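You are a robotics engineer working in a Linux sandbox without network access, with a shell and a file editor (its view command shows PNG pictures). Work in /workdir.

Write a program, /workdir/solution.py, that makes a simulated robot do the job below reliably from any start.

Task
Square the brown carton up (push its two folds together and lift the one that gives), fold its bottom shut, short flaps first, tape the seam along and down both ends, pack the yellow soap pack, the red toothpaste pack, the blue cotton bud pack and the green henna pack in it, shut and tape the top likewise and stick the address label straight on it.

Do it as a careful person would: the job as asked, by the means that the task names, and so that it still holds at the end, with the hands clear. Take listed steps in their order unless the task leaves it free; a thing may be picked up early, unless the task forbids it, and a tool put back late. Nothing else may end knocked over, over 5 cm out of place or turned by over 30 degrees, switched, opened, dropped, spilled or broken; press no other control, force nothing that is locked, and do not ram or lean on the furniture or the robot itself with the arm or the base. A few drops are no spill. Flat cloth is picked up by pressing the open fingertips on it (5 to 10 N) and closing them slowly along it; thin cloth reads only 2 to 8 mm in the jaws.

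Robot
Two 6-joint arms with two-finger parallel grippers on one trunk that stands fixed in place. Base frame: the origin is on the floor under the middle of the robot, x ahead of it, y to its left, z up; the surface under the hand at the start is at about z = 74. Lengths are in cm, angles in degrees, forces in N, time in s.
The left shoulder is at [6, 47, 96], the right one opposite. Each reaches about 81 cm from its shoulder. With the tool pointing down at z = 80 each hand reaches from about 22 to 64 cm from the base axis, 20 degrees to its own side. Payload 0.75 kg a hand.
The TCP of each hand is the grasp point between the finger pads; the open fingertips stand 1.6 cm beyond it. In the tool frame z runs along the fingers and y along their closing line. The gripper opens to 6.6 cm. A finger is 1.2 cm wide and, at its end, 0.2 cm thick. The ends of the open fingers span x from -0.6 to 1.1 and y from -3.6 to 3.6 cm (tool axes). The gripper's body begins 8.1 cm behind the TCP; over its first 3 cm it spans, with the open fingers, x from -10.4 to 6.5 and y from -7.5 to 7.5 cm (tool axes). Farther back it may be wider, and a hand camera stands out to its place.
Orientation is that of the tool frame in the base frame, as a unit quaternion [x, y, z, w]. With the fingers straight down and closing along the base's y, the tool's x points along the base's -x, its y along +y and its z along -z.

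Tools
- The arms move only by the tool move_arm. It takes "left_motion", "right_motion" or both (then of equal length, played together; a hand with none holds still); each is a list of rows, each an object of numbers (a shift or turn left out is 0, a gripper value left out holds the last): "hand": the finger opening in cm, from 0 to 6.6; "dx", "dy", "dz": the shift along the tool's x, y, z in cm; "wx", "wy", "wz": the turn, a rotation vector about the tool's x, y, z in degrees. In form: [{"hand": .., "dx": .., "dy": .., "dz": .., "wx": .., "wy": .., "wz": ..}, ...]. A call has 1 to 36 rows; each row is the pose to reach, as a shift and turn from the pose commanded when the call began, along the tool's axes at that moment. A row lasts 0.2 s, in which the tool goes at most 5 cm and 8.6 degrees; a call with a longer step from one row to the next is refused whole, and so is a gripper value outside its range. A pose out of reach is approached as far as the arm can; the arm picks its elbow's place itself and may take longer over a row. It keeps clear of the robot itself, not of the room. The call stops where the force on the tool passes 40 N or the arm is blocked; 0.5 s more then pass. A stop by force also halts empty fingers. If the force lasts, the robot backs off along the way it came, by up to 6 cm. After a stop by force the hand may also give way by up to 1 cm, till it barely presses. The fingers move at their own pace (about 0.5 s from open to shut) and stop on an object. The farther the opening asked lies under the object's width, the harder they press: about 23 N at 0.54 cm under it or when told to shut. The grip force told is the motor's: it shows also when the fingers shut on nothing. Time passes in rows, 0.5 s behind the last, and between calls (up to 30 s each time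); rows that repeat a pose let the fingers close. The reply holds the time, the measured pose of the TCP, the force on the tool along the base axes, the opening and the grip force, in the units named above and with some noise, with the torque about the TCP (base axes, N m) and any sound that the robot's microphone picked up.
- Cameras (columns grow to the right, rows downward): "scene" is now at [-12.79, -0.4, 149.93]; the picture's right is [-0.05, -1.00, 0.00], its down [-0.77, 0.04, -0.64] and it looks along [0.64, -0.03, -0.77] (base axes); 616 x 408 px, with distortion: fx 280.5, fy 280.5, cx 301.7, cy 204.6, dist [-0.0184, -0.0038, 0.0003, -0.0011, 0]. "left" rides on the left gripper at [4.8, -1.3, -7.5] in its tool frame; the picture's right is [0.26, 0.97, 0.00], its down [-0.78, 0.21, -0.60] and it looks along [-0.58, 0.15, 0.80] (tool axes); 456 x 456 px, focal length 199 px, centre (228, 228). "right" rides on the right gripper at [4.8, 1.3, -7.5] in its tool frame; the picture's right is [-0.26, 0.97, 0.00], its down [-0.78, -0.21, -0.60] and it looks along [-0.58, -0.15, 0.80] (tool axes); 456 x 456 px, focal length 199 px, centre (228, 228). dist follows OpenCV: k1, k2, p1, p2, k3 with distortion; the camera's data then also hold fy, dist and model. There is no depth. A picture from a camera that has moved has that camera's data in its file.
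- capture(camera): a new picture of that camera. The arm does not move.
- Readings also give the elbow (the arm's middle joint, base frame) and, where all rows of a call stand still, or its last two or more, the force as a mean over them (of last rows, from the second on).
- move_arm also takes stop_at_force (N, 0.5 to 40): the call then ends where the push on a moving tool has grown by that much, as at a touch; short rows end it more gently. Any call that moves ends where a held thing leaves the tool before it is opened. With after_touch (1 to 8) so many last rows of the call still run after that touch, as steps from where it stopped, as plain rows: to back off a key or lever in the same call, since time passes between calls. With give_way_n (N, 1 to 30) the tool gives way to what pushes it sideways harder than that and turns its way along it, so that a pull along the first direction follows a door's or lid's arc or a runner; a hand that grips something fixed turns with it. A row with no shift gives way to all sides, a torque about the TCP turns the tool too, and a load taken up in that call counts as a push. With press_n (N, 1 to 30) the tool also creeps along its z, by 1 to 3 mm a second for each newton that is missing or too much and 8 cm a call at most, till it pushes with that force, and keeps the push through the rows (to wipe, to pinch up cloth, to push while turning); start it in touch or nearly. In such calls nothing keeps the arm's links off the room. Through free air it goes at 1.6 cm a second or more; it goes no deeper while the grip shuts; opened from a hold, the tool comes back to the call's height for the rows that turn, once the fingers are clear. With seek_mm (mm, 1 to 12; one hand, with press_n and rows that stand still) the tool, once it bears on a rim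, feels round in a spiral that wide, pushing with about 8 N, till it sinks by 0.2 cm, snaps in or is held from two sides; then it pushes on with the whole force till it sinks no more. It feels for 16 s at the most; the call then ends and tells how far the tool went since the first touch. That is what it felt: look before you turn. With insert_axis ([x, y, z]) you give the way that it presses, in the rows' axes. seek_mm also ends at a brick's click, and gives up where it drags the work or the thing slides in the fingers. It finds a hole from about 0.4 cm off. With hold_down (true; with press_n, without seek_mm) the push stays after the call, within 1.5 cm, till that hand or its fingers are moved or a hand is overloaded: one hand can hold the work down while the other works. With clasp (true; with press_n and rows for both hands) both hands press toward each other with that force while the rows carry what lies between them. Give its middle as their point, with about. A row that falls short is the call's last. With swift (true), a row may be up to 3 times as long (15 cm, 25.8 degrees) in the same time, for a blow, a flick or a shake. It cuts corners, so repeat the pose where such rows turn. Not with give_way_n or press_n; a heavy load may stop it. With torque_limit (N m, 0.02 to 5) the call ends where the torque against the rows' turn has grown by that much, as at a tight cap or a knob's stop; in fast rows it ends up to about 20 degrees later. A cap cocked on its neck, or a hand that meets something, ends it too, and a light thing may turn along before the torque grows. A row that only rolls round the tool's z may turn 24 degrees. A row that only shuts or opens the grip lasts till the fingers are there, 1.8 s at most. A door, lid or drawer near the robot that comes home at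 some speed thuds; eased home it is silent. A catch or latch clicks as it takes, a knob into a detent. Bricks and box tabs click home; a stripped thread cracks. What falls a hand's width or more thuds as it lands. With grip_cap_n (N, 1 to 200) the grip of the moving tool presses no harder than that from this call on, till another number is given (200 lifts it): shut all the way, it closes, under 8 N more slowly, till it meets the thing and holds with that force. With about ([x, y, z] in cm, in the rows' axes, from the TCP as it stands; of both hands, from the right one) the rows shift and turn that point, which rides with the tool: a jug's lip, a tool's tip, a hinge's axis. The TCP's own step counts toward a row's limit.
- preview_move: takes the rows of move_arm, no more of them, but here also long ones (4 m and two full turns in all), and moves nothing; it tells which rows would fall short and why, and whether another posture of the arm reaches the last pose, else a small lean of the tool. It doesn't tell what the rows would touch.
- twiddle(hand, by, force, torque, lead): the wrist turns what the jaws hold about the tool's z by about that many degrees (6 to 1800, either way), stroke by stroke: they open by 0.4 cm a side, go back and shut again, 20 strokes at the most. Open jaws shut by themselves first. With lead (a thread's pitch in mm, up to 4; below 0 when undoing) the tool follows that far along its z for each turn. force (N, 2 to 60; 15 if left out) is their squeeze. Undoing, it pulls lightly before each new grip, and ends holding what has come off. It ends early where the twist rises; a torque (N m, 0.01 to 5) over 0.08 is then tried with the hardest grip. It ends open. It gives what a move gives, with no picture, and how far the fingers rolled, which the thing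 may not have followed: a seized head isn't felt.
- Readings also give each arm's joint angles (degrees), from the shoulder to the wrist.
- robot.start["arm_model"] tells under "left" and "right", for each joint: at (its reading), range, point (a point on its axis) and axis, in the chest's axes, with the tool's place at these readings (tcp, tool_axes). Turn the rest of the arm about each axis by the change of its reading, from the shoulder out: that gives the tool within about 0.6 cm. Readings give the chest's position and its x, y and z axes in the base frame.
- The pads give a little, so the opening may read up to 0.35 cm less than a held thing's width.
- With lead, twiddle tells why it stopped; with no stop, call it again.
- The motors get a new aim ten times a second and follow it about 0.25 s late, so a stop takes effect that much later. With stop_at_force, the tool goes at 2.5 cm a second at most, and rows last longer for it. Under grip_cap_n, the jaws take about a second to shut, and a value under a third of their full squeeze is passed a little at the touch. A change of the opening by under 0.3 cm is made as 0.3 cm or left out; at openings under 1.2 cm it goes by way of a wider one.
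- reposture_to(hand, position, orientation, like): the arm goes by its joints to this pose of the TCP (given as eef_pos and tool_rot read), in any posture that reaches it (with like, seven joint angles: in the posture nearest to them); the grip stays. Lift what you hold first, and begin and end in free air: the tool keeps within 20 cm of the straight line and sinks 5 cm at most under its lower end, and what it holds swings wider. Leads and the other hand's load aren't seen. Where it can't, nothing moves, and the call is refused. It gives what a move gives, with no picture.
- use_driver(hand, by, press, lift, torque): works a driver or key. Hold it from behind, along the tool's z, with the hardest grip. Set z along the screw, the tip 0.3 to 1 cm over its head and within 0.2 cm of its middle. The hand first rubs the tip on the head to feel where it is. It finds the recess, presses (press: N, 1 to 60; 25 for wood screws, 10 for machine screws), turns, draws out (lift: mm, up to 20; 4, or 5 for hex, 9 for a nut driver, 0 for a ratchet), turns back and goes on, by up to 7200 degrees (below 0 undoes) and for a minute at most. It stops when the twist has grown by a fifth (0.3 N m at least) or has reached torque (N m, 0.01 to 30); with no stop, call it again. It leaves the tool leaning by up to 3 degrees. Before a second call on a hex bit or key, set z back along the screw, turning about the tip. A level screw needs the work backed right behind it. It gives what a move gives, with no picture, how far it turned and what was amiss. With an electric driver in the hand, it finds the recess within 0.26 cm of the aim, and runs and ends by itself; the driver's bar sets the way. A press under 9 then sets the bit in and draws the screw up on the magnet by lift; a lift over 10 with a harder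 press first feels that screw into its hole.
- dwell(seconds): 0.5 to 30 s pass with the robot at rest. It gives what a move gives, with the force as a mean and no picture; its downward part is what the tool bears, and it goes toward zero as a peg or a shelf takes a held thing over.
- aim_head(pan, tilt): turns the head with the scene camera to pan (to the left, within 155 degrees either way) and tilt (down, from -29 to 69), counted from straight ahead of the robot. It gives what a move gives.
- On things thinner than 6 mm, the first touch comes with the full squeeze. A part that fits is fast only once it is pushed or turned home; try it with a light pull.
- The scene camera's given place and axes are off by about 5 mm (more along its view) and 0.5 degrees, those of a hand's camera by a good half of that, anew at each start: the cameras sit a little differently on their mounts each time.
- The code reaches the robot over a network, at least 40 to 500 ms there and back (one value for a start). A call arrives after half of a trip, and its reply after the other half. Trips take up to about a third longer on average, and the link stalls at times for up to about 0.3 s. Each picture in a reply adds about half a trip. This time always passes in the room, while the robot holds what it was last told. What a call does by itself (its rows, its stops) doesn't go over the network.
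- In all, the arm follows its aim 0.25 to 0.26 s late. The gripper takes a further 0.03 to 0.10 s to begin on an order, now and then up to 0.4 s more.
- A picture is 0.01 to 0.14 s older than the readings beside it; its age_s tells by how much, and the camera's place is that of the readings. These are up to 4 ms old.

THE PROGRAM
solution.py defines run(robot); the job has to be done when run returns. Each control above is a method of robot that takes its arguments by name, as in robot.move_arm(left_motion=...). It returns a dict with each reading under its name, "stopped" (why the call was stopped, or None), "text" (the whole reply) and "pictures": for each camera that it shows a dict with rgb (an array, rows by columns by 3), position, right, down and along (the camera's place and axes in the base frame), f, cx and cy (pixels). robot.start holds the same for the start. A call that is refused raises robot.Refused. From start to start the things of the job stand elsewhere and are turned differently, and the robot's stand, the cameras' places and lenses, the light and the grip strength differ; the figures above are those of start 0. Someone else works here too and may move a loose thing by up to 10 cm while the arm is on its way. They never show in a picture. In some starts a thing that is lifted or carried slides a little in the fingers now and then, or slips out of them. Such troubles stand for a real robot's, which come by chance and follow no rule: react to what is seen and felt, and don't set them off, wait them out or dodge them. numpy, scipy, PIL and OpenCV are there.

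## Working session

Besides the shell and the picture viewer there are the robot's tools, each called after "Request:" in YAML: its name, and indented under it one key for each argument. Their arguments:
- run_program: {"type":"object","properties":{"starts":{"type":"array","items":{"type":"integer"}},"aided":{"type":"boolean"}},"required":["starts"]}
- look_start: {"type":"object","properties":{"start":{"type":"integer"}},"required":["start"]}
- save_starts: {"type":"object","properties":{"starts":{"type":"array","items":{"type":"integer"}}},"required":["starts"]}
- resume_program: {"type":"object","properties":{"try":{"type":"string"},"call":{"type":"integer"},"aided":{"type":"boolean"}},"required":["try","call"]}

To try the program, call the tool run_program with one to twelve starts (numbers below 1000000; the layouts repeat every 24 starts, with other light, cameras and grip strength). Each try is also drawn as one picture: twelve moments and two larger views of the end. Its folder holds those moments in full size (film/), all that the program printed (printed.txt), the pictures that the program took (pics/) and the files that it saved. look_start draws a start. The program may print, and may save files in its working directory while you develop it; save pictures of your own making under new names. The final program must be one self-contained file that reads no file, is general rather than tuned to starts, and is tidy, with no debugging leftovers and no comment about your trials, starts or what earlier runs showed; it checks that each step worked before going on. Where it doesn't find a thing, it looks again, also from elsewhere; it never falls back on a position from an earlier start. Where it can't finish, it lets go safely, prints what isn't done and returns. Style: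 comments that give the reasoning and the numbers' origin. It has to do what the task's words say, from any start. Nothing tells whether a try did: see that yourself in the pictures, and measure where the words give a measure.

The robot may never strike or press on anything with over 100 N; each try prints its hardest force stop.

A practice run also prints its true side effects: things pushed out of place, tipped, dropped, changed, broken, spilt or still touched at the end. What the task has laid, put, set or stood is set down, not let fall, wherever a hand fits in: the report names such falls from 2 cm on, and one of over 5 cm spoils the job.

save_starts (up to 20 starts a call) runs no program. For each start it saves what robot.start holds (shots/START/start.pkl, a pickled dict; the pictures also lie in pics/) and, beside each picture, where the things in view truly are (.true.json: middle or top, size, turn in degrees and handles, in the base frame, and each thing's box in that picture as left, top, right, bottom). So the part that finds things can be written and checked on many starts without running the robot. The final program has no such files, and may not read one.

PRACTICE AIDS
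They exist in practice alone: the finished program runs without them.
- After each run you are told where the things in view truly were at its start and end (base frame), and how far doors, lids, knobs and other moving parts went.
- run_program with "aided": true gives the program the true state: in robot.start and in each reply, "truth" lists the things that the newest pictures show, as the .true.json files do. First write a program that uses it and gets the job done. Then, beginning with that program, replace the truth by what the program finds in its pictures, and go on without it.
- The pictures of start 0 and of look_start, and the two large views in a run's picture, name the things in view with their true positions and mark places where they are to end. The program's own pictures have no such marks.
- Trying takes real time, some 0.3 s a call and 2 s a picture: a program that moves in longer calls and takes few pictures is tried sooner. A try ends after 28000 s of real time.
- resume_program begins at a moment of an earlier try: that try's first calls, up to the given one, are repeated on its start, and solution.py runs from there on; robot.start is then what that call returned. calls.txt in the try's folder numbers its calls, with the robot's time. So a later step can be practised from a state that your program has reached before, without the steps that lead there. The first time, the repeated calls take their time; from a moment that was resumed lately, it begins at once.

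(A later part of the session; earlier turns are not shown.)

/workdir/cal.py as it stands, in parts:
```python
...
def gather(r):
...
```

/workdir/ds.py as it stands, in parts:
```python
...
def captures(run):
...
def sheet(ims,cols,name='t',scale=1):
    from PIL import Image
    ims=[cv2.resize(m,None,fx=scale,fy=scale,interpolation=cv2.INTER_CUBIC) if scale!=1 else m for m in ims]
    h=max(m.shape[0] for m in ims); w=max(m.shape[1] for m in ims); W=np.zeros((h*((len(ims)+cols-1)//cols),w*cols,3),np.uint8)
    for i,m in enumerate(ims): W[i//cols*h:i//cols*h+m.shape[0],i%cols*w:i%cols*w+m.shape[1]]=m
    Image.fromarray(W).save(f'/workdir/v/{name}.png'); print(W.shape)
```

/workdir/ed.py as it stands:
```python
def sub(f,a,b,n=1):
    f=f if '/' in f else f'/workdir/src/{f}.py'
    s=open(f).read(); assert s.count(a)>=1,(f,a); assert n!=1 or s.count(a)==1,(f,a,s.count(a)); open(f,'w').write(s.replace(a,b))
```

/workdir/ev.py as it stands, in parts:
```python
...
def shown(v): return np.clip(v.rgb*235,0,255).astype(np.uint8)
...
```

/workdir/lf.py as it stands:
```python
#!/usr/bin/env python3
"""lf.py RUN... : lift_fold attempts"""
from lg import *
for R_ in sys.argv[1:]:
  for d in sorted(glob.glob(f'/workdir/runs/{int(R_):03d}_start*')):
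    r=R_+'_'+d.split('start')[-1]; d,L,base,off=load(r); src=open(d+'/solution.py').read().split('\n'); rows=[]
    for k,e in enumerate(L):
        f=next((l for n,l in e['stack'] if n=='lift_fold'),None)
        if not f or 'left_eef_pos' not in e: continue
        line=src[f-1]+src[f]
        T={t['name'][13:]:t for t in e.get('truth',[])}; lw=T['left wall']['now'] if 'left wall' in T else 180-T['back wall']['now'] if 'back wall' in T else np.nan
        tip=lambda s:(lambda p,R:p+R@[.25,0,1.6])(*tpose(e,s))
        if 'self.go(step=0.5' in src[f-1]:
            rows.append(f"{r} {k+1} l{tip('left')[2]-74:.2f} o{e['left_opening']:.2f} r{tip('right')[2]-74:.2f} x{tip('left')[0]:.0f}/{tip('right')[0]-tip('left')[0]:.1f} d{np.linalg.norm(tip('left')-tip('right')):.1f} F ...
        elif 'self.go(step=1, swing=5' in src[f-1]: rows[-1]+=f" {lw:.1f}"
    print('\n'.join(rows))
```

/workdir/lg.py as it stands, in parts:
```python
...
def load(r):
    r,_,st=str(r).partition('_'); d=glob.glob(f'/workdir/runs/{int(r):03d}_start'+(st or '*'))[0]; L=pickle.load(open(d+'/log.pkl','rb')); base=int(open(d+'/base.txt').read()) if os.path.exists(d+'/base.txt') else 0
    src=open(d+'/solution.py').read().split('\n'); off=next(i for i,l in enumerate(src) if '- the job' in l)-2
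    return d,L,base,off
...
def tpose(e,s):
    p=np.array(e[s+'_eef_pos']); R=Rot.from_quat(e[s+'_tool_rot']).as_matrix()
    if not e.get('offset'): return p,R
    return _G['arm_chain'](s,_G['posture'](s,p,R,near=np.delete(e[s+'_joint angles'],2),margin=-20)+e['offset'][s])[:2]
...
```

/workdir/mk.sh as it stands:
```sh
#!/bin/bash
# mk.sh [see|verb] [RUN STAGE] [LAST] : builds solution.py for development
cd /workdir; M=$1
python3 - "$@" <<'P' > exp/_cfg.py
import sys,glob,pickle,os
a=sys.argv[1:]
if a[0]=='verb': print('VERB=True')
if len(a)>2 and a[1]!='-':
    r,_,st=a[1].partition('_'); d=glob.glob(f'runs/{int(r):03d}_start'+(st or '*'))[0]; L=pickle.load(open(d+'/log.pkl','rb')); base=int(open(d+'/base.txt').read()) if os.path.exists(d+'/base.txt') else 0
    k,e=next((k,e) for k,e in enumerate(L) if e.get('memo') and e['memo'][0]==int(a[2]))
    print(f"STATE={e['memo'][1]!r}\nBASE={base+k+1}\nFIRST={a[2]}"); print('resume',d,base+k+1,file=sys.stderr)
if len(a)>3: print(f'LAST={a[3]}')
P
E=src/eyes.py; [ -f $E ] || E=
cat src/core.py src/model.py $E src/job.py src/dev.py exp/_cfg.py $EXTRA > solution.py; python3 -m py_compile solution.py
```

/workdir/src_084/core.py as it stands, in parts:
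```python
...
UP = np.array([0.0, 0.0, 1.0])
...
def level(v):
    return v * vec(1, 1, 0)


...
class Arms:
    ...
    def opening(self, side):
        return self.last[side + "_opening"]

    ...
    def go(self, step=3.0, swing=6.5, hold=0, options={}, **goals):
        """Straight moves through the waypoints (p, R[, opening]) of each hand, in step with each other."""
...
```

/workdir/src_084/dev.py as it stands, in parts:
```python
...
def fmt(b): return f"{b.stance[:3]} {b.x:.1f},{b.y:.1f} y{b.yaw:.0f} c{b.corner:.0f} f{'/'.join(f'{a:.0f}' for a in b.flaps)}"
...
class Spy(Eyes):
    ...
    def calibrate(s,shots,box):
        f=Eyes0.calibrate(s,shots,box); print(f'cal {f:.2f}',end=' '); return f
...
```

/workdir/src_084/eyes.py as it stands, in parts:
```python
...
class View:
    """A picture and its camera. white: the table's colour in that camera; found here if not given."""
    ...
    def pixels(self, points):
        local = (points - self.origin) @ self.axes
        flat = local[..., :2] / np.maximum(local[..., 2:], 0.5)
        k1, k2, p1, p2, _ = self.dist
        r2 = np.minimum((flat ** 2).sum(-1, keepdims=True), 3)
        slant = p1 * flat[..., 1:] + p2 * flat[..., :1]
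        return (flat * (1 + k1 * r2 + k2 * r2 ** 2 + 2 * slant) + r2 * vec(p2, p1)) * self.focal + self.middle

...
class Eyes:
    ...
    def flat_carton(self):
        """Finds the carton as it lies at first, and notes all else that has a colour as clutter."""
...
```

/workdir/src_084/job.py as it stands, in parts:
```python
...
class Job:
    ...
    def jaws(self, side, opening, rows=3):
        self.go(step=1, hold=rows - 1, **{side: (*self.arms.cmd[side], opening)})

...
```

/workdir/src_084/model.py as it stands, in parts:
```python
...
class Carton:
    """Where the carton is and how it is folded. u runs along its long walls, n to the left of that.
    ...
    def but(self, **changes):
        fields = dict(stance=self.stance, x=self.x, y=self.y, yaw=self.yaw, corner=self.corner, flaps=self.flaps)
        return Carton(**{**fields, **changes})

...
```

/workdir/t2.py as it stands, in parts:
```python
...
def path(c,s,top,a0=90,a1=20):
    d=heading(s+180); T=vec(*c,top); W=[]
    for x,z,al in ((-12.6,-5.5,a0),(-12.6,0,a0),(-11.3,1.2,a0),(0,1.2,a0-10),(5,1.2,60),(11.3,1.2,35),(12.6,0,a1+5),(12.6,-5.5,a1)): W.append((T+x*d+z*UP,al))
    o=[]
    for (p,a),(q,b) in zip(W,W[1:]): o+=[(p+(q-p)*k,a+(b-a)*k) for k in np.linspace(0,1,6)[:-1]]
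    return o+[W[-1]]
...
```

```bash
cd /workdir && cat > /tmp/f.py <<'E'
import sys; sys.path.insert(0,'/workdir')
from lg import *
for r in sys.argv[1:]:
    d,L,base,off=load(r); n=0
    for k,e in enumerate(L):
        if any(a=='lift_fold' for a,_ in e['stack']) and 'left_motion' in e['args'] and n<6:
            n+=1; p,R=tpose(e,'left')
            print(r,k+1,len(e['args']['left_motion']),p+R@[.25,0,1.6],'F',np.array(e['left_force']),'o',e['left_opening'],'q',np.array(e['left_joint angles']),'dz',[round(x['dz'],1) for x in e['args']['left_motion']][-1],'S' if e['stopped'] else '')
E
python3 /tmp/f.py 85 80_1 73_10
```

```text
85 52 13 [36.7 16.6 79.5] F [-8.5  5.7  4.4] o 0.58 q [ 32.6  24.4   0.  114.9  45.7  34.7  -4.2] dz 20.8 
85 54 7 [36.6 16.7 75. ] F [-11.6   9.5  16.4] o 0.58 q [ 32.1  31.4   0.  114.9  54.4  30.9 -13.8] dz 4.2 
85 55 1 [36.7 16.7 75. ] F [-5.4  8.6 21. ] o 0.58 q [ 32.1  31.4   0.  114.9  54.7  30.8 -14.4] dz 0.3 
85 56 1 [36.7 16.7 75. ] F [-8.1 13.1 29.1] o 0.54 q [ 32.1  31.4   0.  115.1  55.4  30.6 -15.2] dz 0.2 
85 57 4 [36.6 16.7 75. ] F [-1.2  2.5  6. ] o 0.54 q [ 32.   31.2   0.  115.6  56.8  30.1 -16.6] dz 0.9 S
85 73 13 [36.1 16.2 79.4] F [-7.8  5.7  4.4] o 0.43 q [ 33.7  24.2   0.  115.7  46.6  33.4  -2.2] dz 21.2 
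80_1 59 13 [35.3 17.5 79.4] F [ 1.3 -0.9  4.8] o 0.48 q [ 33.7  20.8   0.  119.9  47.9  32.2  -0.3] dz 19.7 
80_1 61 7 [35.  17.6 74.9] F [-4.8  3.5  5.7] o 0.48 q [ 33.6  28.1   0.  120.   57.1  28.4 -10.3] dz 4.0 
80_1 62 1 [35.3 17.5 74.7] F [0.6 0.  3.6] o 0.48 q [ 33.6  28.4   0.  120.   58.7  27.5 -12.1] dz 0.1 
80_1 63 1 [35.3 17.6 74.7] F [ 1.8 -2.1  0.5] o 0.48 q [ 33.6  28.4   0.  120.   58.5  27.4 -12. ] dz -0.1 
80_1 64 4 [34.9 18.  74.1] F [-5.7  4.7 12.6] o 0.36 q [ 33.5  28.9   0.  120.6  59.   27.3 -12.8] dz 0.8 
80_1 70 7 [34.9 17.9 74.2] F [ 7.8 14.3  4. ] o 0.21 q [ 33.5  28.8   0.  120.9  60.1  27.  -14.1] dz 0.1 
73_10 52 13 [34.7 17.6 79.5] F [2.9 0.4 3.3] o 0.43 q [ 33.1  20.5   0.  120.3  49.4  32.4  -5.2] dz 20.3 
73_10 54 7 [34.8 17.8 74.3] F [-8.   4.5  5.8] o 0.43 q [ 33.   28.9   0.  119.9  58.9  27.7 -15.9] dz 4.1 
73_10 55 1 [34.9 17.8 74.4] F [-1.3  1.2  1.2] o 0.43 q [ 32.8  28.9   0.  119.9  59.6  27.7 -17. ] dz -0.3 
73_10 56 1 [35.1 17.8 74.4] F [ 9.5 -5.1 -7.2] o 0.43 q [ 32.7  28.9   0.  119.9  60.2  27.5 -17.2] dz -0.3 
73_10 57 4 [35.  18.1 74.3] F [-0.7 -1.   3.2] o 0.43 q [ 32.5  28.9   0.  120.5  61.4  26.9 -18.7] dz 0.8 
73_10 63 7 [34.8 18.1 74.2] F [-1.5 17.1 -4.6] o 0.22 q [ 32.4  28.9   0.  120.4  60.4  27.6 -18.8] dz -0.1 
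```

```bash
cd /workdir && python3 - <<'E'
from ed import sub
sub('eyes','''            return expected.but(x=x, y=y, yaw=yaw, corner=np.clip(corner, 2, 135), flaps=flaps)
''','''            # Flat, the walls stand at 2 degrees to each other; a few more would only be fitted to their shadow.
            return expected.but(x=x, y=y, yaw=yaw, corner=2 if corner < 9 else min(corner, 135), flaps=flaps)
''')
sub('job','''        if self.eyes.calibrate(shots, box) < 0.65:''','''        if self.eyes.calibrate(shots, box.but(corner=2)) < 0.7:''')
sub('job','''        self.go(step=0.7, left=left(stop + 0.5 * UP), right''','''        self.go(step=0.7, left=left(stop + UP), right''')
sub('job','''                self.arms.go(step=1, hold=2, **{side: (p, R, 3 if 0.3 < self.arms.opening(side) < 3 else None)})
''','''                # Walls and the gun's handle are pinched with the jaws level. Other jaws stay as they are,
                # for a finger that opens toward the flat carton would hook it.
                if 0.3 < self.arms.opening(side) < 3 and abs(R[2, 1]) < 0.3:
                    self.jaws(side, 3)
''')
E
cat > /tmp/c3.py <<'E'
import sys; sys.path.insert(0,'/workdir')
from cal import *
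for r in sys.argv[1:]:
    E,shots,box,T,L=gather(r)
    f1=E.calibrate(shots,box.but(corner=2)); b=E.flat_carton()
    print(r,fmt(box),f'{f1:.2f}',fmt(b),T and fmt(T))
E
python3 /tmp/c3.py 85 74_30 73_19 80_0; ./mk.sh see
```

```text
85 lyi 45.0,6.2 y-75 c2 f0/0/0/0 0.89 lyi 43.5,6.0 y-75 c2 f0/0/0/0 lyi 43.6,6.1 y-76 c2 f0/0/0/0
74_30 lyi 42.9,2.9 y-83 c2 f0/0/0/0 0.83 lyi 43.0,2.0 y-82 c2 f0/0/0/0 None
73_19 lyi 47.6,1.3 y-90 c2 f0/0/0/0 0.84 lyi 47.9,1.6 y-89 c2 f0/0/0/0 None
80_0 lyi 39.0,2.2 y-88 c2 f0/0/0/0 0.82 lyi 39.9,2.4 y-88 c2 f0/0/0/0 None
```

```bash
cd /workdir && python3 - <<'E'
from ed import sub
sub('job','''                    self.jaws(side, 3)
''','''                    self.arms.go(step=1, hold=2, **{side: (p, R, 3)})
''')
E
./mk.sh see
```

```text
(no output)
```

Request:
run_program:
  starts: [72,82,87,89,91,94,95,99]
  aided: true

```text
start 72: the program ran to its end; ended at 1012 s after 449 calls; force stops 0; side effects: none; picture: runs/086_start72/film.png
truly, at the start (base frame, cm): brown carton middle [39.5, 2.9, 74.2], turned -87.0 degrees; yellow soap pack middle [30.3, 21.8, 76.4], turned 0.0 degrees; brown carton inside top [35.3, 2.7, 81.8], turned -87.0 degrees; red toothpaste pack middle [32.6, 30.8, 76.4], turned 0.0 degrees; blue cotton bud pack middle [47.8, 30.8, 76.6], turned 0.0 degrees; green henna pack middle [45.3, 21.8, 76.5], turned 0.0 degrees; address label middle [41.5, -48.3, 82.3], turned -94.0 degrees; brown carton back bottom flap middle [31.6, -12.5, 75.1], turned to 0.0 degrees (shut 90.0, open 0.0); brown carton back wall middle [40.2, -12.0, 75.1], turned to 178.0 degrees (shut 90.0, open 0.0); brown carton front bottom flap middle [30.9, 2.5, 74.2], turned to 0.0 degrees (shut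 90.0, open 0.0); brown carton left bottom flap middle [31.1, 6.0, 74.8], turned to 0.0 degrees (shut 90.0, open 0.0); brown carton left wall middle [39.4, 6.4, 74.8], turned to 2.0 degrees (shut 90.0, open 0.0); brown carton back top flap middle [48.9, -11.6, 75.1], turned to 0.0 degrees (shut 90.0, open 0.0); brown carton front top flap middle [48.2, 3.3, 74.2], turned to 0.0 degrees (shut 90.0, open 0.0); brown carton left top flap middle [47.6, 6.8, 74.8], turned to 0.0 degrees (shut 90.0, open 0.0); beige parts board middle [38.8, 25.8, 74.4], turned -90.0 degrees
truly, at the end (base frame, cm): brown carton middle [42.2, -15.7, 79.0], turned -180.0 degrees; yellow soap pack middle [39.7, -5.1, 76.2], turned 2.0 degrees; red toothpaste pack middle [39.4, -11.8, 76.3], turned 2.0 degrees; blue cotton bud pack middle [40.7, -3.4, 79.5], turned -5.0 degrees; green henna pack middle [39.4, -11.5, 79.6], turned -1.0 degrees; address label middle [41.4, -11.3, 84.0], turned -90.0 degrees; red tape gun middle [40.3, -34.0, 77.7], turned -5.0 degrees; label feeder middle [44.1, -48.5, 78.5], turned -94.0 degrees; black parts board middle [38.5, -41.1, 74.4], turned -94.0 degrees; brown carton front top flap middle [42.2, -11.9, 83.8], turned to 90.3 degrees (shut 90.0, open 0.0); brown carton right top flap middle [34.5, -7.9, 83.4], turned to 90.0 degrees (shut 90.0, open 0.0); yellow t-shirt middle [61.9, 46.2, 77.4], its own corners (two of the hem, then the upper outer ends) [[57.9, 44.0, 74.5], [61.6, 43.8, 74.6], [68.2, 38.3, 74.5], [61.7, 52.3, 77.8]], the middle of its top edge [66.5, 48.5, 74.6], 19% lying open; brown carton left top flap middle [49.4, -8.1, 82.6], turned to 102.9 degrees (shut 90.0, open 0.0); white wash tub middle [61.8, 45.0, 78.0], turned -90.0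 degrees; brown carton front bottom flap middle [42.2, -11.9, 74.2], turned to 90.0 degrees (shut 90.0, open 0.0); beige parts board middle [38.8, 25.8, 74.4], turned -90.0 degrees
truly, parts that move: brown carton back bottom flap turns from 90 (shut) to 0 (open) degrees: 0 at the start, 0 to 90.9 on the way, 90 at the end; brown carton back wall turns from 90 (shut) to 0 (open) degrees: 178 at the start, 45 to 178 on the way, 91.9 at the end; brown carton front bottom flap turns from 90 (shut) to 0 (open) degrees: 0 at the start, 0 to 90.8 on the way, 90 at the end; brown carton left bottom flap turns from 90 (shut) to 0 (open) degrees: 0 at the start, 0 to 172 on the way, 89.7 at the end; brown carton left wall turns from 90 (shut) to 0 (open) degrees: 2 at the start, 2 to 135 on the way, 88.1 at the end; brown carton back top flap turns from 90 (shut) to 0 (open) degrees: 0 at the start, -102.2 to 90.6 on the way, 90.1 at the end; brown carton front top flap turns from 90 (shut) to 0 (open) degrees: 0 at the start, -97 to 91.3 on the way, 90.3 at the end; brown carton left top flap turns from 90 (shut) to 0 (open) degrees: 0 at the start, 0 to 172 on the way, 102.9 at the end
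#0@0 cal 0.81    blue cott off [ 1.5  0.7 -0. ] 11
#1@44 #2@95 #3@110 #4@122 tail ###.......... 1 #5@180 #6@196    upr 39.3,-3.2 y-19 c94 f0/0/0/0 TRUE upr 38.8,-2.9 y-18 c90 f0/0/1/-1 t0
#7@312 tail ###.......... 1 #8@410 label [-0.7 -3.7  0.5]
DONE

start 82: the program ran to its end; ended at 951 s after 434 calls; force stops 0; side effects: none; picture: runs/086_start82/film.png
truly, at the start (base frame, cm): brown carton middle [43.6, 6.1, 74.2], turned -76.0 degrees; yellow soap pack middle [40.3, 26.8, 76.4], turned 0.0 degrees; brown carton inside top [39.5, 5.0, 81.8], turned -76.0 degrees; red toothpaste pack middle [42.6, 35.8, 76.4], turned 0.0 degrees; blue cotton bud pack middle [57.8, 35.8, 76.6], turned 0.0 degrees; green henna pack middle [55.3, 26.8, 76.5], turned 0.0 degrees; address label middle [53.3, -45.7, 82.3], turned -92.0 degrees; brown carton back bottom flap middle [39.0, -10.6, 75.1], turned to 0.0 degrees (shut 90.0, open 0.0); brown carton front bottom flap middle [35.3, 3.9, 74.2], turned to 0.0 degrees (shut 90.0, open 0.0); brown carton left bottom flap middle [34.8, 7.4, 74.8], turned to 0.0 degrees (shut 90.0, open 0.0); brown carton back wall middle [47.4, -8.4, 75.1], turned to 178.0 degrees (shut 90.0, open 0.0); brown carton left wall middle [42.7, 9.5, 74.8], turned to 2.0 degrees (shut 90.0, open 0.0); brown carton back top flap middle [55.7, -6.3, 75.1], turned to 0.0 degrees (shut 90.0, open 0.0); brown carton front top flap middle [52.0, 8.2, 74.2], turned to 0.0 degrees (shut 90.0, open 0.0); brown carton left top flap middle [50.7, 11.5, 74.8], turned to 0.0 degrees (shut 90.0, open 0.0); beige parts board middle [48.8, 30.8, 74.4], turned -90.0 degrees
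truly, at the end (base frame, cm): brown carton middle [42.0, -15.5, 79.0], turned 179.0 degrees; yellow soap pack middle [40.8, -4.7, 76.2], turned -9.0 degrees; red toothpaste pack middle [39.8, -11.2, 76.3], turned -1.0 degrees; blue cotton bud pack middle [40.4, -3.5, 79.6], turned -11.0 degrees; green henna pack middle [39.9, -11.1, 79.6], turned -1.0 degrees; address label middle [42.4, -11.3, 84.0], turned -90.0 degrees; red tape gun middle [51.0, -31.7, 77.7], turned -3.0 degrees; black parts board middle [50.1, -38.6, 74.4], turned -92.0 degrees; label feeder middle [55.9, -45.8, 78.5], turned -92.0 degrees; brown carton front top flap middle [42.0, -11.7, 83.8], turned to 90.3 degrees (shut 90.0, open 0.0); beige parts board middle [48.8, 30.8, 74.4], turned -90.0 degrees; brown carton right top flap middle [34.7, -7.7, 83.4], turned to 90.0 degrees (shut 90.0, open 0.0); brown carton left top flap middle [49.5, -8.0, 82.9], turned to 98.3 degrees (shut 90.0, open 0.0); brown carton front bottom flap middle [42.0, -11.7, 74.2], turned to 90.0 degrees (shut 90.0, open 0.0); brown carton back top flap middle [42.1, -4.0, 83.8], turned to 90.2 degrees (shut 90.0, open 0.0); brown carton right wall middle [30.9, -7.6, 79.0], turned to 89.8 degrees (shut 90.0, open 0.0)
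truly, parts that move: brown carton back bottom flap turns from 90 (shut) to 0 (open) degrees: 0 at the start, 0 to 91.4 on the way, 90 at the end; brown carton front bottom flap turns from 90 (shut) to 0 (open) degrees: 0 at the start, 0 to 91.2 on the way, 90 at the end; brown carton left bottom flap turns from 90 (shut) to 0 (open) degrees: 0 at the start, 0 to 170.2 on the way, 89.7 at the end; brown carton back wall turns from 90 (shut) to 0 (open) degrees: 178 at the start, 45 to 178 on the way, 90.2 at the end; brown carton left wall turns from 90 (shut) to 0 (open) degrees: 2 at the start, 2 to 135 on the way, 89.8 at the end; brown carton back top flap turns from 90 (shut) to 0 (open) degrees: 0 at the start, -101.8 to 90.8 on the way, 90.2 at the end; brown carton front top flap turns from 90 (shut) to 0 (open) degrees: 0 at the start, -95.7 to 91.3 on the way, 90.3 at the end; brown carton left top flap turns from 90 (shut) to 0 (open) degrees: 0 at the start, 0 to 172 on the way, 98.3 at the end
#0@0 cal 0.89 #1@44 #2@95 #3@110 #4@120 tail ############# 1 #5@178 #6@194 #7@295 tail ############# 1 #8@395 label [ 0.4 -3.5  0.2]
DONE

start 87: the program ran to its end; ended at 972 s after 436 calls; force stops 0; side effects: none; picture: runs/086_start87/film.png
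truly, at the start (base frame, cm): yellow soap pack middle [35.3, 21.8, 76.4], turned 0.0 degrees; brown carton inside top [37.3, 1.6, 81.8], turned -99.0 degrees; red toothpaste pack middle [37.6, 30.8, 76.4], turned 0.0 degrees; blue cotton bud pack middle [52.8, 30.8, 76.6], turned 0.0 degrees; green henna pack middle [50.3, 21.8, 76.5], turned 0.0 degrees; address label middle [47.2, -48.6, 82.3], turned -95.0 degrees; brown carton back bottom flap middle [30.6, -12.5, 75.1], turned to 0.0 degrees (shut 90.0, open 0.0); brown carton back wall middle [39.2, -13.8, 75.1], turned to 178.0 degrees (shut 90.0, open 0.0); beige parts board middle [43.8, 25.8, 74.4], turned -90.0 degrees; brown carton back top flap middle [47.7, -15.1, 75.1], turned to 0.0 degrees (shut 90.0, open 0.0); brown carton front bottom flap middle [32.9, 2.3, 74.2], turned to 0.0 degrees (shut 90.0, open 0.0); brown carton left bottom flap middle [33.8, 5.7, 74.8], turned to 0.0 degrees (shut 90.0, open 0.0); brown carton left wall middle [41.9, 4.5, 74.8], turned to 2.0 degrees (shut 90.0, open 0.0); brown carton front top flap middle [50.0, -0.3, 74.2], turned to 0.0 degrees (shut 90.0, open 0.0); brown carton left top flap middle [50.1, 3.3, 74.8], turned to 0.0 degrees (shut 90.0, open 0.0); red tape gun middle [44.8, -34.5, 77.7], turned -5.0 degrees
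truly, at the end (base frame, cm): brown carton middle [42.3, -15.8, 79.0], turned 178.0 degrees; yellow soap pack middle [41.1, -4.6, 76.2], turned -5.0 degrees; brown carton inside top [42.5, -8.1, 74.8], turned 178.0 degrees; red toothpaste pack middle [39.7, -11.3, 76.3], turned -2.0 degrees; blue cotton bud pack middle [40.6, -3.4, 79.6], turned -6.0 degrees; green henna pack middle [39.8, -11.4, 79.6], turned -3.0 degrees; address label middle [42.3, -11.6, 84.0], turned -92.0 degrees; red tape gun middle [45.4, -34.3, 77.7], turned -2.0 degrees; label feeder middle [49.8, -48.8, 78.5], turned -95.0 degrees; black parts board middle [44.3, -41.3, 74.4], turned -95.0 degrees; brown carton front top flap middle [42.4, -12.0, 83.8], turned to 90.3 degrees (shut 90.0, open 0.0); brown carton right top flap middle [34.9, -7.8, 83.4], turned to 90.0 degrees (shut 90.0, open 0.0); brown carton left top flap middle [49.7, -8.4, 82.6], turned to 102.9 degrees (shut 90.0, open 0.0); beige parts board middle [43.8, 25.8, 74.4], turned -90.0 degrees; brown carton front bottom flap middle [42.4, -12.0, 74.2], turned to 90.0 degrees (shut 90.0, open 0.0); yellow t-shirt middle [66.9, 46.2, 77.4], its own corners (two of the hem, then the upper outer ends) [[62.9, 44.1, 74.5], [66.6, 43.9, 74.6], [73.2, 38.3, 74.5], [66.7, 52.3, 77.9]], the middle of its top edge [71.5, 48.6, 74.6], 19% lying open
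truly, parts that move: brown carton back bottom flap turns from 90 (shut) to 0 (open) degrees: 0 at the start, 0 to 91 on the way, 90 at the end; brown carton back wall turns from 90 (shut) to 0 (open) degrees: 178 at the start, 45 to 178 on the way, 91.6 at the end; brown carton back top flap turns from 90 (shut) to 0 (open) degrees: 0 at the start, -100.9 to 90.7 on the way, 90.2 at the end; brown carton front bottom flap turns from 90 (shut) to 0 (open) degrees: 0 at the start, 0 to 90.9 on the way, 90 at the end; brown carton left bottom flap turns from 90 (shut) to 0 (open) degrees: 0 at the start, 0 to 172 on the way, 89.7 at the end; brown carton left wall turns from 90 (shut) to 0 (open) degrees: 2 at the start, 2 to 135 on the way, 88.4 at the end; brown carton front top flap turns from 90 (shut) to 0 (open) degrees: 0 at the start, -96 to 91.6 on the way, 90.3 at the end; brown carton left top flap turns from 90 (shut) to 0 (open) degrees: 0 at the start, 0 to 172 on the way, 102.9 at the end
#0@0 cal 0.83 #1@44 #2@94 #3@109 #4@122 tail ############. 1 #5@181 #6@197 #7@300 tail #########.... 1 #8@397 label [ 0.1 -3.7  0.2]
DONE

start 89: the program ran to its end; ended at 993 s after 436 calls; force stops 0; side effects: none; picture: runs/086_start89/film.png
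truly, at the start (base frame, cm): brown carton middle [37.0, 6.1, 74.2], turned -97.0 degrees; yellow soap pack middle [30.3, 26.8, 76.4], turned 0.0 degrees; brown carton inside top [32.8, 6.6, 81.8], turned -97.0 degrees; red toothpaste pack middle [32.6, 35.8, 76.4], turned 0.0 degrees; blue cotton bud pack middle [47.8, 35.8, 76.6], turned 0.0 degrees; green henna pack middle [45.3, 26.8, 76.5], turned 0.0 degrees; address label middle [43.9, -46.1, 82.3], turned -94.0 degrees; brown carton back wall middle [35.3, -8.8, 75.1], turned to 178.0 degrees (shut 90.0, open 0.0); brown carton back bottom flap middle [26.7, -7.8, 75.1], turned to 0.0 degrees (shut 90.0, open 0.0); brown carton left wall middle [37.4, 9.6, 74.8], turned to 2.0 degrees (shut 90.0, open 0.0); brown carton front bottom flap middle [28.4, 7.1, 74.2], turned to 0.0 degrees (shut 90.0, open 0.0); brown carton back top flap middle [43.8, -9.8, 75.1], turned to 0.0 degrees (shut 90.0, open 0.0); brown carton left bottom flap middle [29.2, 10.5, 74.8], turned to 0.0 degrees (shut 90.0, open 0.0); brown carton front top flap middle [45.6, 5.1, 74.2], turned to 0.0 degrees (shut 90.0, open 0.0); brown carton left top flap middle [45.6, 8.6, 74.8], turned to 0.0 degrees (shut 90.0, open 0.0); beige parts board middle [38.8, 30.8, 74.4], turned -90.0 degrees
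truly, at the end (base frame, cm): brown carton middle [42.9, -15.5, 79.0], turned -179.0 degrees; yellow soap pack middle [40.6, -4.2, 76.2], turned -4.0 degrees; brown carton inside top [42.8, -7.8, 74.8], turned -179.0 degrees; red toothpaste pack middle [40.2, -11.2, 76.3], turned 0.0 degrees; blue cotton bud pack middle [41.6, -2.9, 79.5], turned 1.0 degrees; green henna pack middle [40.3, -11.2, 79.6], turned 0.0 degrees; address label middle [42.3, -10.8, 84.0], turned -89.0 degrees; label feeder middle [46.5, -46.3, 78.5], turned -95.0 degrees; red tape gun middle [42.2, -31.3, 77.7], turned -5.0 degrees; black parts board middle [40.9, -38.8, 74.4], turned -94.0 degrees; brown carton front top flap middle [42.9, -11.7, 83.8], turned to 90.3 degrees (shut 90.0, open 0.0); beige parts board middle [38.8, 30.8, 74.4], turned -90.0 degrees; yellow t-shirt middle [61.9, 51.2, 77.4], its own corners (two of the hem, then the upper outer ends) [[57.9, 49.0, 74.5], [61.6, 48.8, 74.6], [68.2, 43.3, 74.5], [61.7, 57.3, 77.8]], the middle of its top edge [66.5, 53.5, 74.6], 19% lying open; white wash tub middle [61.8, 50.0, 78.0], turned -90.0 degrees; brown carton right top flap middle [35.2, -7.8, 83.4], turned to 90.0 degrees (shut 90.0, open 0.0); brown carton left top flap middle [50.0, -7.8, 82.5], turned to 104.3 degrees (shut 90.0, open 0.0)
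truly, parts that move: brown carton back wall turns from 90 (shut) to 0 (open) degrees: 178 at the start, 45 to 178 on the way, 92.1 at the end; brown carton back bottom flap turns from 90 (shut) to 0 (open) degrees: 0 at the start, 0 to 90.8 on the way, 90 at the end; brown carton left wall turns from 90 (shut) to 0 (open) degrees: 2 at the start, 2 to 135 on the way, 87.9 at the end; brown carton front bottom flap turns from 90 (shut) to 0 (open) degrees: 0 at the start, 0 to 90.7 on the way, 90 at the end; brown carton back top flap turns from 90 (shut) to 0 (open) degrees: 0 at the start, -101 to 90.5 on the way, 90.1 at the end; brown carton left bottom flap turns from 90 (shut) to 0 (open) degrees: 0 at the start, 0 to 169.3 on the way, 89.7 at the end; brown carton front top flap turns from 90 (shut) to 0 (open) degrees: 0 at the start, -98.3 to 91 on the way, 90.3 at the end; brown carton left top flap turns from 90 (shut) to 0 (open) degrees: 0 at the start, 0 to 172 on the way, 104.3 at the end
#0@0 cal 0.85 #1@44 #2@95 #3@110 #4@122 tail ###########.. 1 #5@180 #6@196 #7@296 tail ############# 1 #8@397 label [-0.2 -3.2  0.6]
DONE

start 91: the program ran to its end; ended at 1015 s after 499 calls; force stops 0; side effects: none; picture: runs/086_start91/film.png
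truly, at the start (base frame, cm): yellow soap pack middle [40.3, 21.8, 76.4], turned 0.0 degrees; brown carton inside top [43.5, 1.5, 81.8], turned -90.0 degrees; red toothpaste pack middle [42.6, 30.8, 76.4], turned 0.0 degrees; blue cotton bud pack middle [57.8, 30.8, 76.6], turned 0.0 degrees; green henna pack middle [55.3, 21.8, 76.5], turned 0.0 degrees; address label middle [52.3, -48.0, 82.3], turned -90.0 degrees; brown carton back bottom flap middle [39.1, -13.5, 75.1], turned to 0.0 degrees (shut 90.0, open 0.0); brown carton front bottom flap middle [39.1, 1.5, 74.2], turned to 0.0 degrees (shut 90.0, open 0.0); brown carton back wall middle [47.7, -13.5, 75.1], turned to 178.0 degrees (shut 90.0, open 0.0); brown carton left bottom flap middle [39.5, 5.0, 74.8], turned to 0.0 degrees (shut 90.0, open 0.0); brown carton left wall middle [47.7, 5.0, 74.8], turned to 2.0 degrees (shut 90.0, open 0.0); brown carton back top flap middle [56.4, -13.5, 75.1], turned to 0.0 degrees (shut 90.0, open 0.0); brown carton front top flap middle [56.4, 1.5, 74.2], turned to 0.0 degrees (shut 90.0, open 0.0); brown carton left top flap middle [56.0, 5.0, 74.8], turned to 0.0 degrees (shut 90.0, open 0.0); red tape gun middle [48.7, -34.2, 77.7], turned 0.0 degrees; beige parts board middle [48.8, 25.8, 74.4], turned -90.0 degrees
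truly, at the end (base frame, cm): brown carton middle [41.9, -15.6, 79.0], turned 179.0 degrees; yellow soap pack middle [40.3, -4.5, 76.2], turned -6.0 degrees; brown carton inside top [42.1, -8.0, 74.8], turned 179.0 degrees; red toothpaste pack middle [39.3, -11.6, 76.3], turned -1.0 degrees; blue cotton bud pack middle [40.4, -4.1, 79.6], turned -5.0 degrees; green henna pack middle [39.6, -11.4, 79.6], turned -3.0 degrees; address label middle [41.8, -11.0, 84.0], turned -91.0 degrees; red tape gun middle [48.9, -34.2, 77.7], turned 0.0 degrees; black parts board middle [48.8, -41.0, 74.4], turned -90.0 degrees; label feeder middle [54.9, -48.0, 78.5], turned -90.0 degrees; brown carton front top flap middle [42.0, -11.8, 83.8], turned to 90.3 degrees (shut 90.0, open 0.0); brown carton right top flap middle [34.6, -7.7, 83.4], turned to 90.0 degrees (shut 90.0, open 0.0); brown carton left top flap middle [49.4, -8.2, 82.5], turned to 104.2 degrees (shut 90.0, open 0.0); brown carton front bottom flap middle [42.0, -11.8, 74.2], turned to 90.0 degrees (shut 90.0, open 0.0); beige parts board middle [48.8, 25.8, 74.4], turned -90.0 degrees; brown carton back top flap middle [41.8, -4.1, 83.8], turned to 90.1 degrees (shut 90.0, open 0.0)
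truly, parts that move: brown carton back bottom flap turns from 90 (shut) to 0 (open) degrees: 0 at the start, 0 to 91.1 on the way, 90 at the end; brown carton front bottom flap turns from 90 (shut) to 0 (open) degrees: 0 at the start, 0 to 90.8 on the way, 90 at the end; brown carton back wall turns from 90 (shut) to 0 (open) degrees: 178 at the start, 45 to 178 on the way, 91.4 at the end; brown carton left bottom flap turns from 90 (shut) to 0 (open) degrees: 0 at the start, 0 to 168.5 on the way, 89.7 at the end; brown carton left wall turns from 90 (shut) to 0 (open) degrees: 2 at the start, 2 to 135 on the way, 88.6 at the end; brown carton back top flap turns from 90 (shut) to 0 (open) degrees: 0 at the start, -103.9 to 90.7 on the way, 90.1 at the end; brown carton front top flap turns from 90 (shut) to 0 (open) degrees: 0 at the start, -98.4 to 91.4 on the way, 90.3 at the end; brown carton left top flap turns from 90 (shut) to 0 (open) degrees: 0 at the start, 0 to 172 on the way, 104.2 at the end
#0@0 cal 0.83 #1@44    lyi 35.4,-0.6 y-81 c9 f0/0/0/0 TRUE lyi 36.0,-0.8 y-79 c2 f0/0/0/0 t0
#2@155 #3@170 #4@182 tail ############. 1 #5@240 #6@256 #7@361 tail ############# 1 #8@460 label [-0.2 -3.1 -0.3]
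DONE

start 94: the program ran to its end; ended at 936 s after 439 calls; force stops 0; side effects: none; picture: runs/086_start94/film.png
truly, at the start (base frame, cm): brown carton middle [44.9, 6.7, 74.2], turned -101.0 degrees; yellow soap pack middle [40.3, 26.8, 76.4], turned 0.0 degrees; brown carton inside top [40.7, 7.5, 81.8], turned -101.0 degrees; red toothpaste pack middle [42.6, 35.8, 76.4], turned 0.0 degrees; blue cotton bud pack middle [57.8, 35.8, 76.6], turned 0.0 degrees; green henna pack middle [55.3, 26.8, 76.5], turned 0.0 degrees; address label middle [56.0, -47.4, 82.3], turned -89.0 degrees; brown carton back bottom flap middle [33.4, -6.3, 75.1], turned to 0.0 degrees (shut 90.0, open 0.0); brown carton back wall middle [41.9, -8.0, 75.1], turned to 178.0 degrees (shut 90.0, open 0.0); brown carton back top flap middle [50.4, -9.7, 75.1], turned to 0.0 degrees (shut 90.0, open 0.0); brown carton front bottom flap middle [36.4, 8.4, 74.2], turned to 0.0 degrees (shut 90.0, open 0.0); brown carton left bottom flap middle [37.5, 11.8, 74.8], turned to 0.0 degrees (shut 90.0, open 0.0); brown carton left wall middle [45.6, 10.2, 74.8], turned to 2.0 degrees (shut 90.0, open 0.0); beige parts board middle [48.8, 30.8, 74.4], turned -90.0 degrees; brown carton front top flap middle [53.3, 5.0, 74.2], turned to 0.0 degrees (shut 90.0, open 0.0); brown carton left top flap middle [53.6, 8.5, 74.8], turned to 0.0 degrees (shut 90.0, open 0.0)
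truly, at the end (base frame, cm): brown carton middle [42.0, -16.2, 79.0], turned 179.0 degrees; yellow soap pack middle [40.4, -5.3, 76.2], turned -6.0 degrees; brown carton inside top [42.2, -8.5, 74.8], turned 179.0 degrees; red toothpaste pack middle [39.7, -12.1, 76.3], turned -2.0 degrees; blue cotton bud pack middle [40.4, -3.9, 79.6], turned -9.0 degrees; green henna pack middle [39.5, -11.8, 79.6], turned -3.0 degrees; address label middle [42.3, -11.5, 84.0], turned -91.0 degrees; red tape gun middle [52.3, -33.9, 77.7], turned 1.0 degrees; black parts board middle [52.4, -40.5, 74.4], turned -89.0 degrees; label feeder middle [58.6, -47.4, 78.5], turned -89.0 degrees; brown carton front top flap middle [42.1, -12.3, 83.8], turned to 90.3 degrees (shut 90.0, open 0.0); beige parts board middle [48.8, 30.8, 74.4], turned -90.0 degrees; brown carton right top flap middle [34.7, -8.3, 83.4], turned to 90.0 degrees (shut 90.0, open 0.0); brown carton left top flap middle [49.6, -8.7, 82.4], turned to 104.8 degrees (shut 90.0, open 0.0); brown carton front bottom flap middle [42.1, -12.3, 74.2], turned to 90.0 degrees (shut 90.0, open 0.0); brown carton back top flap middle [42.1, -4.6, 83.8], turned to 90.1 degrees (shut 90.0, open 0.0)
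truly, parts that move: brown carton back bottom flap turns from 90 (shut) to 0 (open) degrees: 0 at the start, 0 to 91.4 on the way, 90 at the end; brown carton back wall turns from 90 (shut) to 0 (open) degrees: 178 at the start, 45 to 178 on the way, 90.7 at the end; brown carton back top flap turns from 90 (shut) to 0 (open) degrees: 0 at the start, -102.4 to 90.9 on the way, 90.1 at the end; brown carton front bottom flap turns from 90 (shut) to 0 (open) degrees: 0 at the start, 0 to 91.2 on the way, 90 at the end; brown carton left bottom flap turns from 90 (shut) to 0 (open) degrees: 0 at the start, 0 to 172 on the way, 89.7 at the end; brown carton left wall turns from 90 (shut) to 0 (open) degrees: 2 at the start, 2 to 135 on the way, 89.3 at the end; brown carton front top flap turns from 90 (shut) to 0 (open) degrees: 0 at the start, -100 to 91.4 on the way, 90.3 at the end; brown carton left top flap turns from 90 (shut) to 0 (open) degrees: 0 at the start, 0 to 172 on the way, 104.8 at the end
#0@0 cal 0.85 #1@44 #2@95 #3@110 #4@122 tail ############. 1 #5@182 #6@198 #7@298 tail ############# 1 #8@400 label [ 0.3 -3.1  0.8]
DONE

start 95: the program ran to its end; ended at 1039 s after 452 calls; force stops 0; side effects: none; picture: runs/086_start95/film.png
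truly, at the start (base frame, cm): yellow soap pack middle [41.0, 26.4, 76.4], turned 0.0 degrees; brown carton inside top [45.6, 6.8, 81.8], turned -99.0 degrees; red toothpaste pack middle [43.4, 35.3, 76.4], turned 0.0 degrees; blue cotton bud pack middle [58.6, 35.2, 76.6], turned 0.0 degrees; green henna pack middle [56.0, 26.2, 76.5], turned 0.0 degrees; address label middle [51.2, -46.8, 82.3], turned -90.0 degrees; brown carton back bottom flap middle [38.9, -7.4, 75.1], turned to 0.0 degrees (shut 90.0, open 0.0); brown carton back wall middle [47.4, -8.7, 75.1], turned to 178.0 degrees (shut 90.0, open 0.0); brown carton front bottom flap middle [41.2, 7.4, 74.2], turned to 0.0 degrees (shut 90.0, open 0.0); brown carton left bottom flap middle [42.1, 10.8, 74.8], turned to 0.0 degrees (shut 90.0, open 0.0); brown carton back top flap middle [56.0, -10.0, 75.1], turned to 0.0 degrees (shut 90.0, open 0.0); beige parts board middle [49.6, 30.3, 74.4], turned -90.0 degrees; brown carton left wall middle [50.2, 9.6, 74.8], turned to 2.0 degrees (shut 90.0, open 0.0); brown carton front top flap middle [58.2, 4.8, 74.2], turned to 0.0 degrees (shut 90.0, open 0.0); red tape gun middle [47.7, -32.9, 77.7], turned 0.0 degrees; brown carton left top flap middle [58.4, 8.3, 74.8], turned to 0.0 degrees (shut 90.0, open 0.0)
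truly, at the end (base frame, cm): brown carton middle [42.5, -15.4, 79.0], turned -179.0 degrees; yellow soap pack middle [40.3, -4.3, 76.2], turned -1.0 degrees; red toothpaste pack middle [40.1, -10.8, 76.3], turned 1.0 degrees; blue cotton bud pack middle [40.8, -3.9, 79.6], turned -3.0 degrees; green henna pack middle [40.0, -10.9, 79.6], turned -1.0 degrees; address label middle [43.0, -11.1, 84.0], turned -90.0 degrees; red tape gun middle [48.9, -32.7, 77.7], turned 0.0 degrees; label feeder middle [53.9, -46.8, 78.5], turned -90.0 degrees; black parts board middle [47.8, -39.8, 74.4], turned -90.0 degrees; brown carton front top flap middle [42.5, -11.6, 83.8], turned to 90.3 degrees (shut 90.0, open 0.0); beige parts board middle [49.6, 30.3, 74.4], turned -90.0 degrees; brown carton right top flap middle [34.9, -7.7, 83.4], turned to 90.0 degrees (shut 90.0, open 0.0); brown carton left top flap middle [49.8, -7.7, 82.5], turned to 104.3 degrees (shut 90.0, open 0.0); brown carton front bottom flap middle [42.5, -11.6, 74.2], turned to 90.0 degrees (shut 90.0, open 0.0); brown carton back top flap middle [42.1, -3.8, 83.8], turned to 90.1 degrees (shut 90.0, open 0.0); brown carton right wall middle [31.1, -7.8, 79.0], turned to 88.8 degrees (shut 90.0, open 0.0)
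truly, parts that move: brown carton back bottom flap turns from 90 (shut) to 0 (open) degrees: 0 at the start, 0 to 91.2 on the way, 90 at the end; brown carton back wall turns from 90 (shut) to 0 (open) degrees: 178 at the start, 45 to 178 on the way, 91.2 at the end; brown carton front bottom flap turns from 90 (shut) to 0 (open) degrees: 0 at the start, 0 to 91 on the way, 90 at the end; brown carton left bottom flap turns from 90 (shut) to 0 (open) degrees: 0 at the start, 0 to 172 on the way, 89.7 at the end; brown carton back top flap turns from 90 (shut) to 0 (open) degrees: 0 at the start, -100.3 to 90.7 on the way, 90.1 at the end; brown carton left wall turns from 90 (shut) to 0 (open) degrees: 2 at the start, 2 to 135 on the way, 88.8 at the end; brown carton front top flap turns from 90 (shut) to 0 (open) degrees: 0 at the start, -98.3 to 91.3 on the way, 90.3 at the end; brown carton left top flap turns from 90 (shut) to 0 (open) degrees: 0 at the start, 0 to 172 on the way, 104.3 at the end
#0@0 cal 0.81 #1@44 #2@97 #3@112 #4@124 tail ############. 1 #5@183 #6@199 #7@316 tail ############# 1 #8@413 label [ 0.8 -3.5 -0.4]
DONE

start 99: the program ran to its end; ended at 956 s after 436 calls; force stops 0; side effects: none; picture: runs/086_start99/film.png
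truly, at the start (base frame, cm): yellow soap pack middle [43.1, 26.2, 76.4], turned 0.0 degrees; brown carton inside top [39.6, 4.3, 81.8], turned -81.0 degrees; red toothpaste pack middle [45.4, 35.1, 76.4], turned 0.0 degrees; blue cotton bud pack middle [60.6, 35.1, 76.6], turned 0.0 degrees; green henna pack middle [58.1, 26.1, 76.5], turned 0.0 degrees; address label middle [55.0, -48.0, 82.3], turned -93.0 degrees; brown carton back bottom flap middle [37.6, -11.2, 75.1], turned to 0.0 degrees (shut 90.0, open 0.0); brown carton front bottom flap middle [35.2, 3.6, 74.2], turned to 0.0 degrees (shut 90.0, open 0.0); brown carton left bottom flap middle [35.0, 7.2, 74.8], turned to 0.0 degrees (shut 90.0, open 0.0); brown carton left wall middle [43.1, 8.5, 74.8], turned to 2.0 degrees (shut 90.0, open 0.0); brown carton back wall middle [46.1, -9.8, 75.1], turned to 178.0 degrees (shut 90.0, open 0.0); beige parts board middle [51.6, 30.1, 74.4], turned -90.0 degrees; brown carton left top flap middle [51.3, 9.8, 74.8], turned to 0.0 degrees (shut 90.0, open 0.0); brown carton front top flap middle [52.2, 6.4, 74.2], turned to 0.0 degrees (shut 90.0, open 0.0); brown carton back top flap middle [54.6, -8.4, 75.1], turned to 0.0 degrees (shut 90.0, open 0.0)
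truly, at the end (base frame, cm): brown carton middle [41.7, -15.6, 79.0], turned 178.0 degrees; yellow soap pack middle [40.0, -5.0, 76.2], turned -10.0 degrees; brown carton inside top [42.0, -7.9, 74.8], turned 178.0 degrees; red toothpaste pack middle [39.5, -11.5, 76.3], turned -4.0 degrees; blue cotton bud pack middle [40.0, -3.1, 79.6], turned -6.0 degrees; green henna pack middle [38.7, -11.3, 79.6], turned -3.0 degrees; address label middle [41.9, -11.1, 84.0], turned -93.0 degrees; red tape gun middle [53.2, -33.9, 77.7], turned -3.0 degrees; black parts board middle [51.8, -40.8, 74.4], turned -93.0 degrees; label feeder middle [57.6, -48.1, 78.5], turned -93.0 degrees; brown carton front top flap middle [41.9, -11.8, 83.8], turned to 90.3 degrees (shut 90.0, open 0.0); beige parts board middle [51.6, 30.1, 74.4], turned -90.0 degrees; brown carton right top flap middle [34.5, -7.5, 83.4], turned to 90.0 degrees (shut 90.0, open 0.0); brown carton left top flap middle [49.3, -8.3, 82.5], turned to 104.2 degrees (shut 90.0, open 0.0); brown carton front bottom flap middle [41.9, -11.8, 74.2], turned to 90.0 degrees (shut 90.0, open 0.0); brown carton back top flap middle [41.8, -4.0, 83.8], turned to 90.1 degrees (shut 90.0, open 0.0)
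truly, parts that move: brown carton back bottom flap turns from 90 (shut) to 0 (open) degrees: 0 at the start, 0 to 91 on the way, 90 at the end; brown carton front bottom flap turns from 90 (shut) to 0 (open) degrees: 0 at the start, 0 to 90.7 on the way, 90 at the end; brown carton left bottom flap turns from 90 (shut) to 0 (open) degrees: 0 at the start, 0 to 172 on the way, 89.7 at the end; brown carton left wall turns from 90 (shut) to 0 (open) degrees: 2 at the start, 2 to 135 on the way, 88.3 at the end; brown carton back wall turns from 90 (shut) to 0 (open) degrees: 178 at the start, 45 to 178 on the way, 91.7 at the end; brown carton left top flap turns from 90 (shut) to 0 (open) degrees: 0 at the start, 0 to 172 on the way, 104.2 at the end; brown carton front top flap turns from 90 (shut) to 0 (open) degrees: 0 at the start, -99.2 to 91.5 on the way, 90.3 at the end; brown carton back top flap turns from 90 (shut) to 0 (open) degrees: 0 at the start, -105.9 to 90.8 on the way, 90.1 at the end
#0@0 cal 0.83 #1@44 #2@94 #3@109 #4@122 tail ############. 1 #5@181 #6@197 #7@300 tail ############# 1 #8@397 label [ 0.1 -3.2  0.2]
DONE
```

```bash
cd /workdir; python3 lf.py 86 | cut -c1-130; python3 lg.py 86_91 44 150 | grep -E "carton:|STOP" | cut -c1-100; python3 - <<'E'
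from ev import *
ims=[]
for r in ('86_72','86_87'):
    C=captures(r)
    for c in C:
        if c['who']=='carton' and c['expected'] and min(c['expected'][5])>85 and 'step' in c['stack'] and 'tape' in c['stack']:
            v=View(c['pic'],c['white']['scene']); b=Carton(*c['expected']); x,y=v.pixels(b.centre).astype(int)
            ims.append(cv2.resize(shown(v)[y-60:y+60,x-60:x+60],None,fx=2.6,fy=2.6,interpolation=cv2.INTER_CUBIC))
sheet(ims,4,'t')
E
```

```text
86_72 63 l0.10 o0.25 r0.90 x32/0.5 d37.6 F10/-18: 2.5 4.7 9.2 12.3 12.3 36.7 51.5 71.3
86_82 61 l0.20 o0.32 r0.83 x36/-0.0 d37.5 F17/-18: 2.2 5.8 10.2 16.4 21.2 38.3 55.7 73.8
86_87 61 l0.04 o0.13 r0.87 x32/-0.2 d37.4 F15/-17: 2.2 6.2 10.5 16.8 18.5 38.2 54.3 72.9
86_89 63 l0.26 o0.19 r0.83 x32/-0.7 d37.5 F14/-17: 2.3 6.0 10.5 16.7 23.0 38.3 55.9 73.6
86_91 61 l0.11 o0.39 r1.02 x34/0.1 d37.6 F11/-18: 2.0 2.0 2.0 2.0 2.1 2.0 2.0 2.0
86_91 92 l0.22 o0.45 r1.49 x33/0.3 d32.7 F-4/-2: 2.0 2.0 2.0 2.0 2.0 2.0 2.0 2.0
86_91 123 l0.15 o0.27 r0.81 x35/1.1 d37.5 F20/-23: 2.3 6.2 10.4 16.7 25.4 37.9 53.3 73.3
86_94 63 l0.17 o0.22 r0.91 x34/-0.3 d37.4 F19/-17: 2.1 6.0 10.4 16.3 22.2 37.5 55.0 72.6
86_95 63 l0.12 o0.23 r0.85 x35/-0.1 d37.4 F16/-16: 2.1 4.9 9.5 15.3 24.9 37.7 56.5 73.6
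86_99 62 l0.10 o0.30 r0.92 x35/0.0 d37.6 F19/-18: 2.1 6.0 11.1 16.3 17.3 38.4 56.0 72.7
51 carton:-129 scene
73 carton:-129 scene
80 carton:-129 scene
104 carton:-129 scene
111 carton:-129 scene
135 carton:-129 scene
(312, 1248, 3)
```

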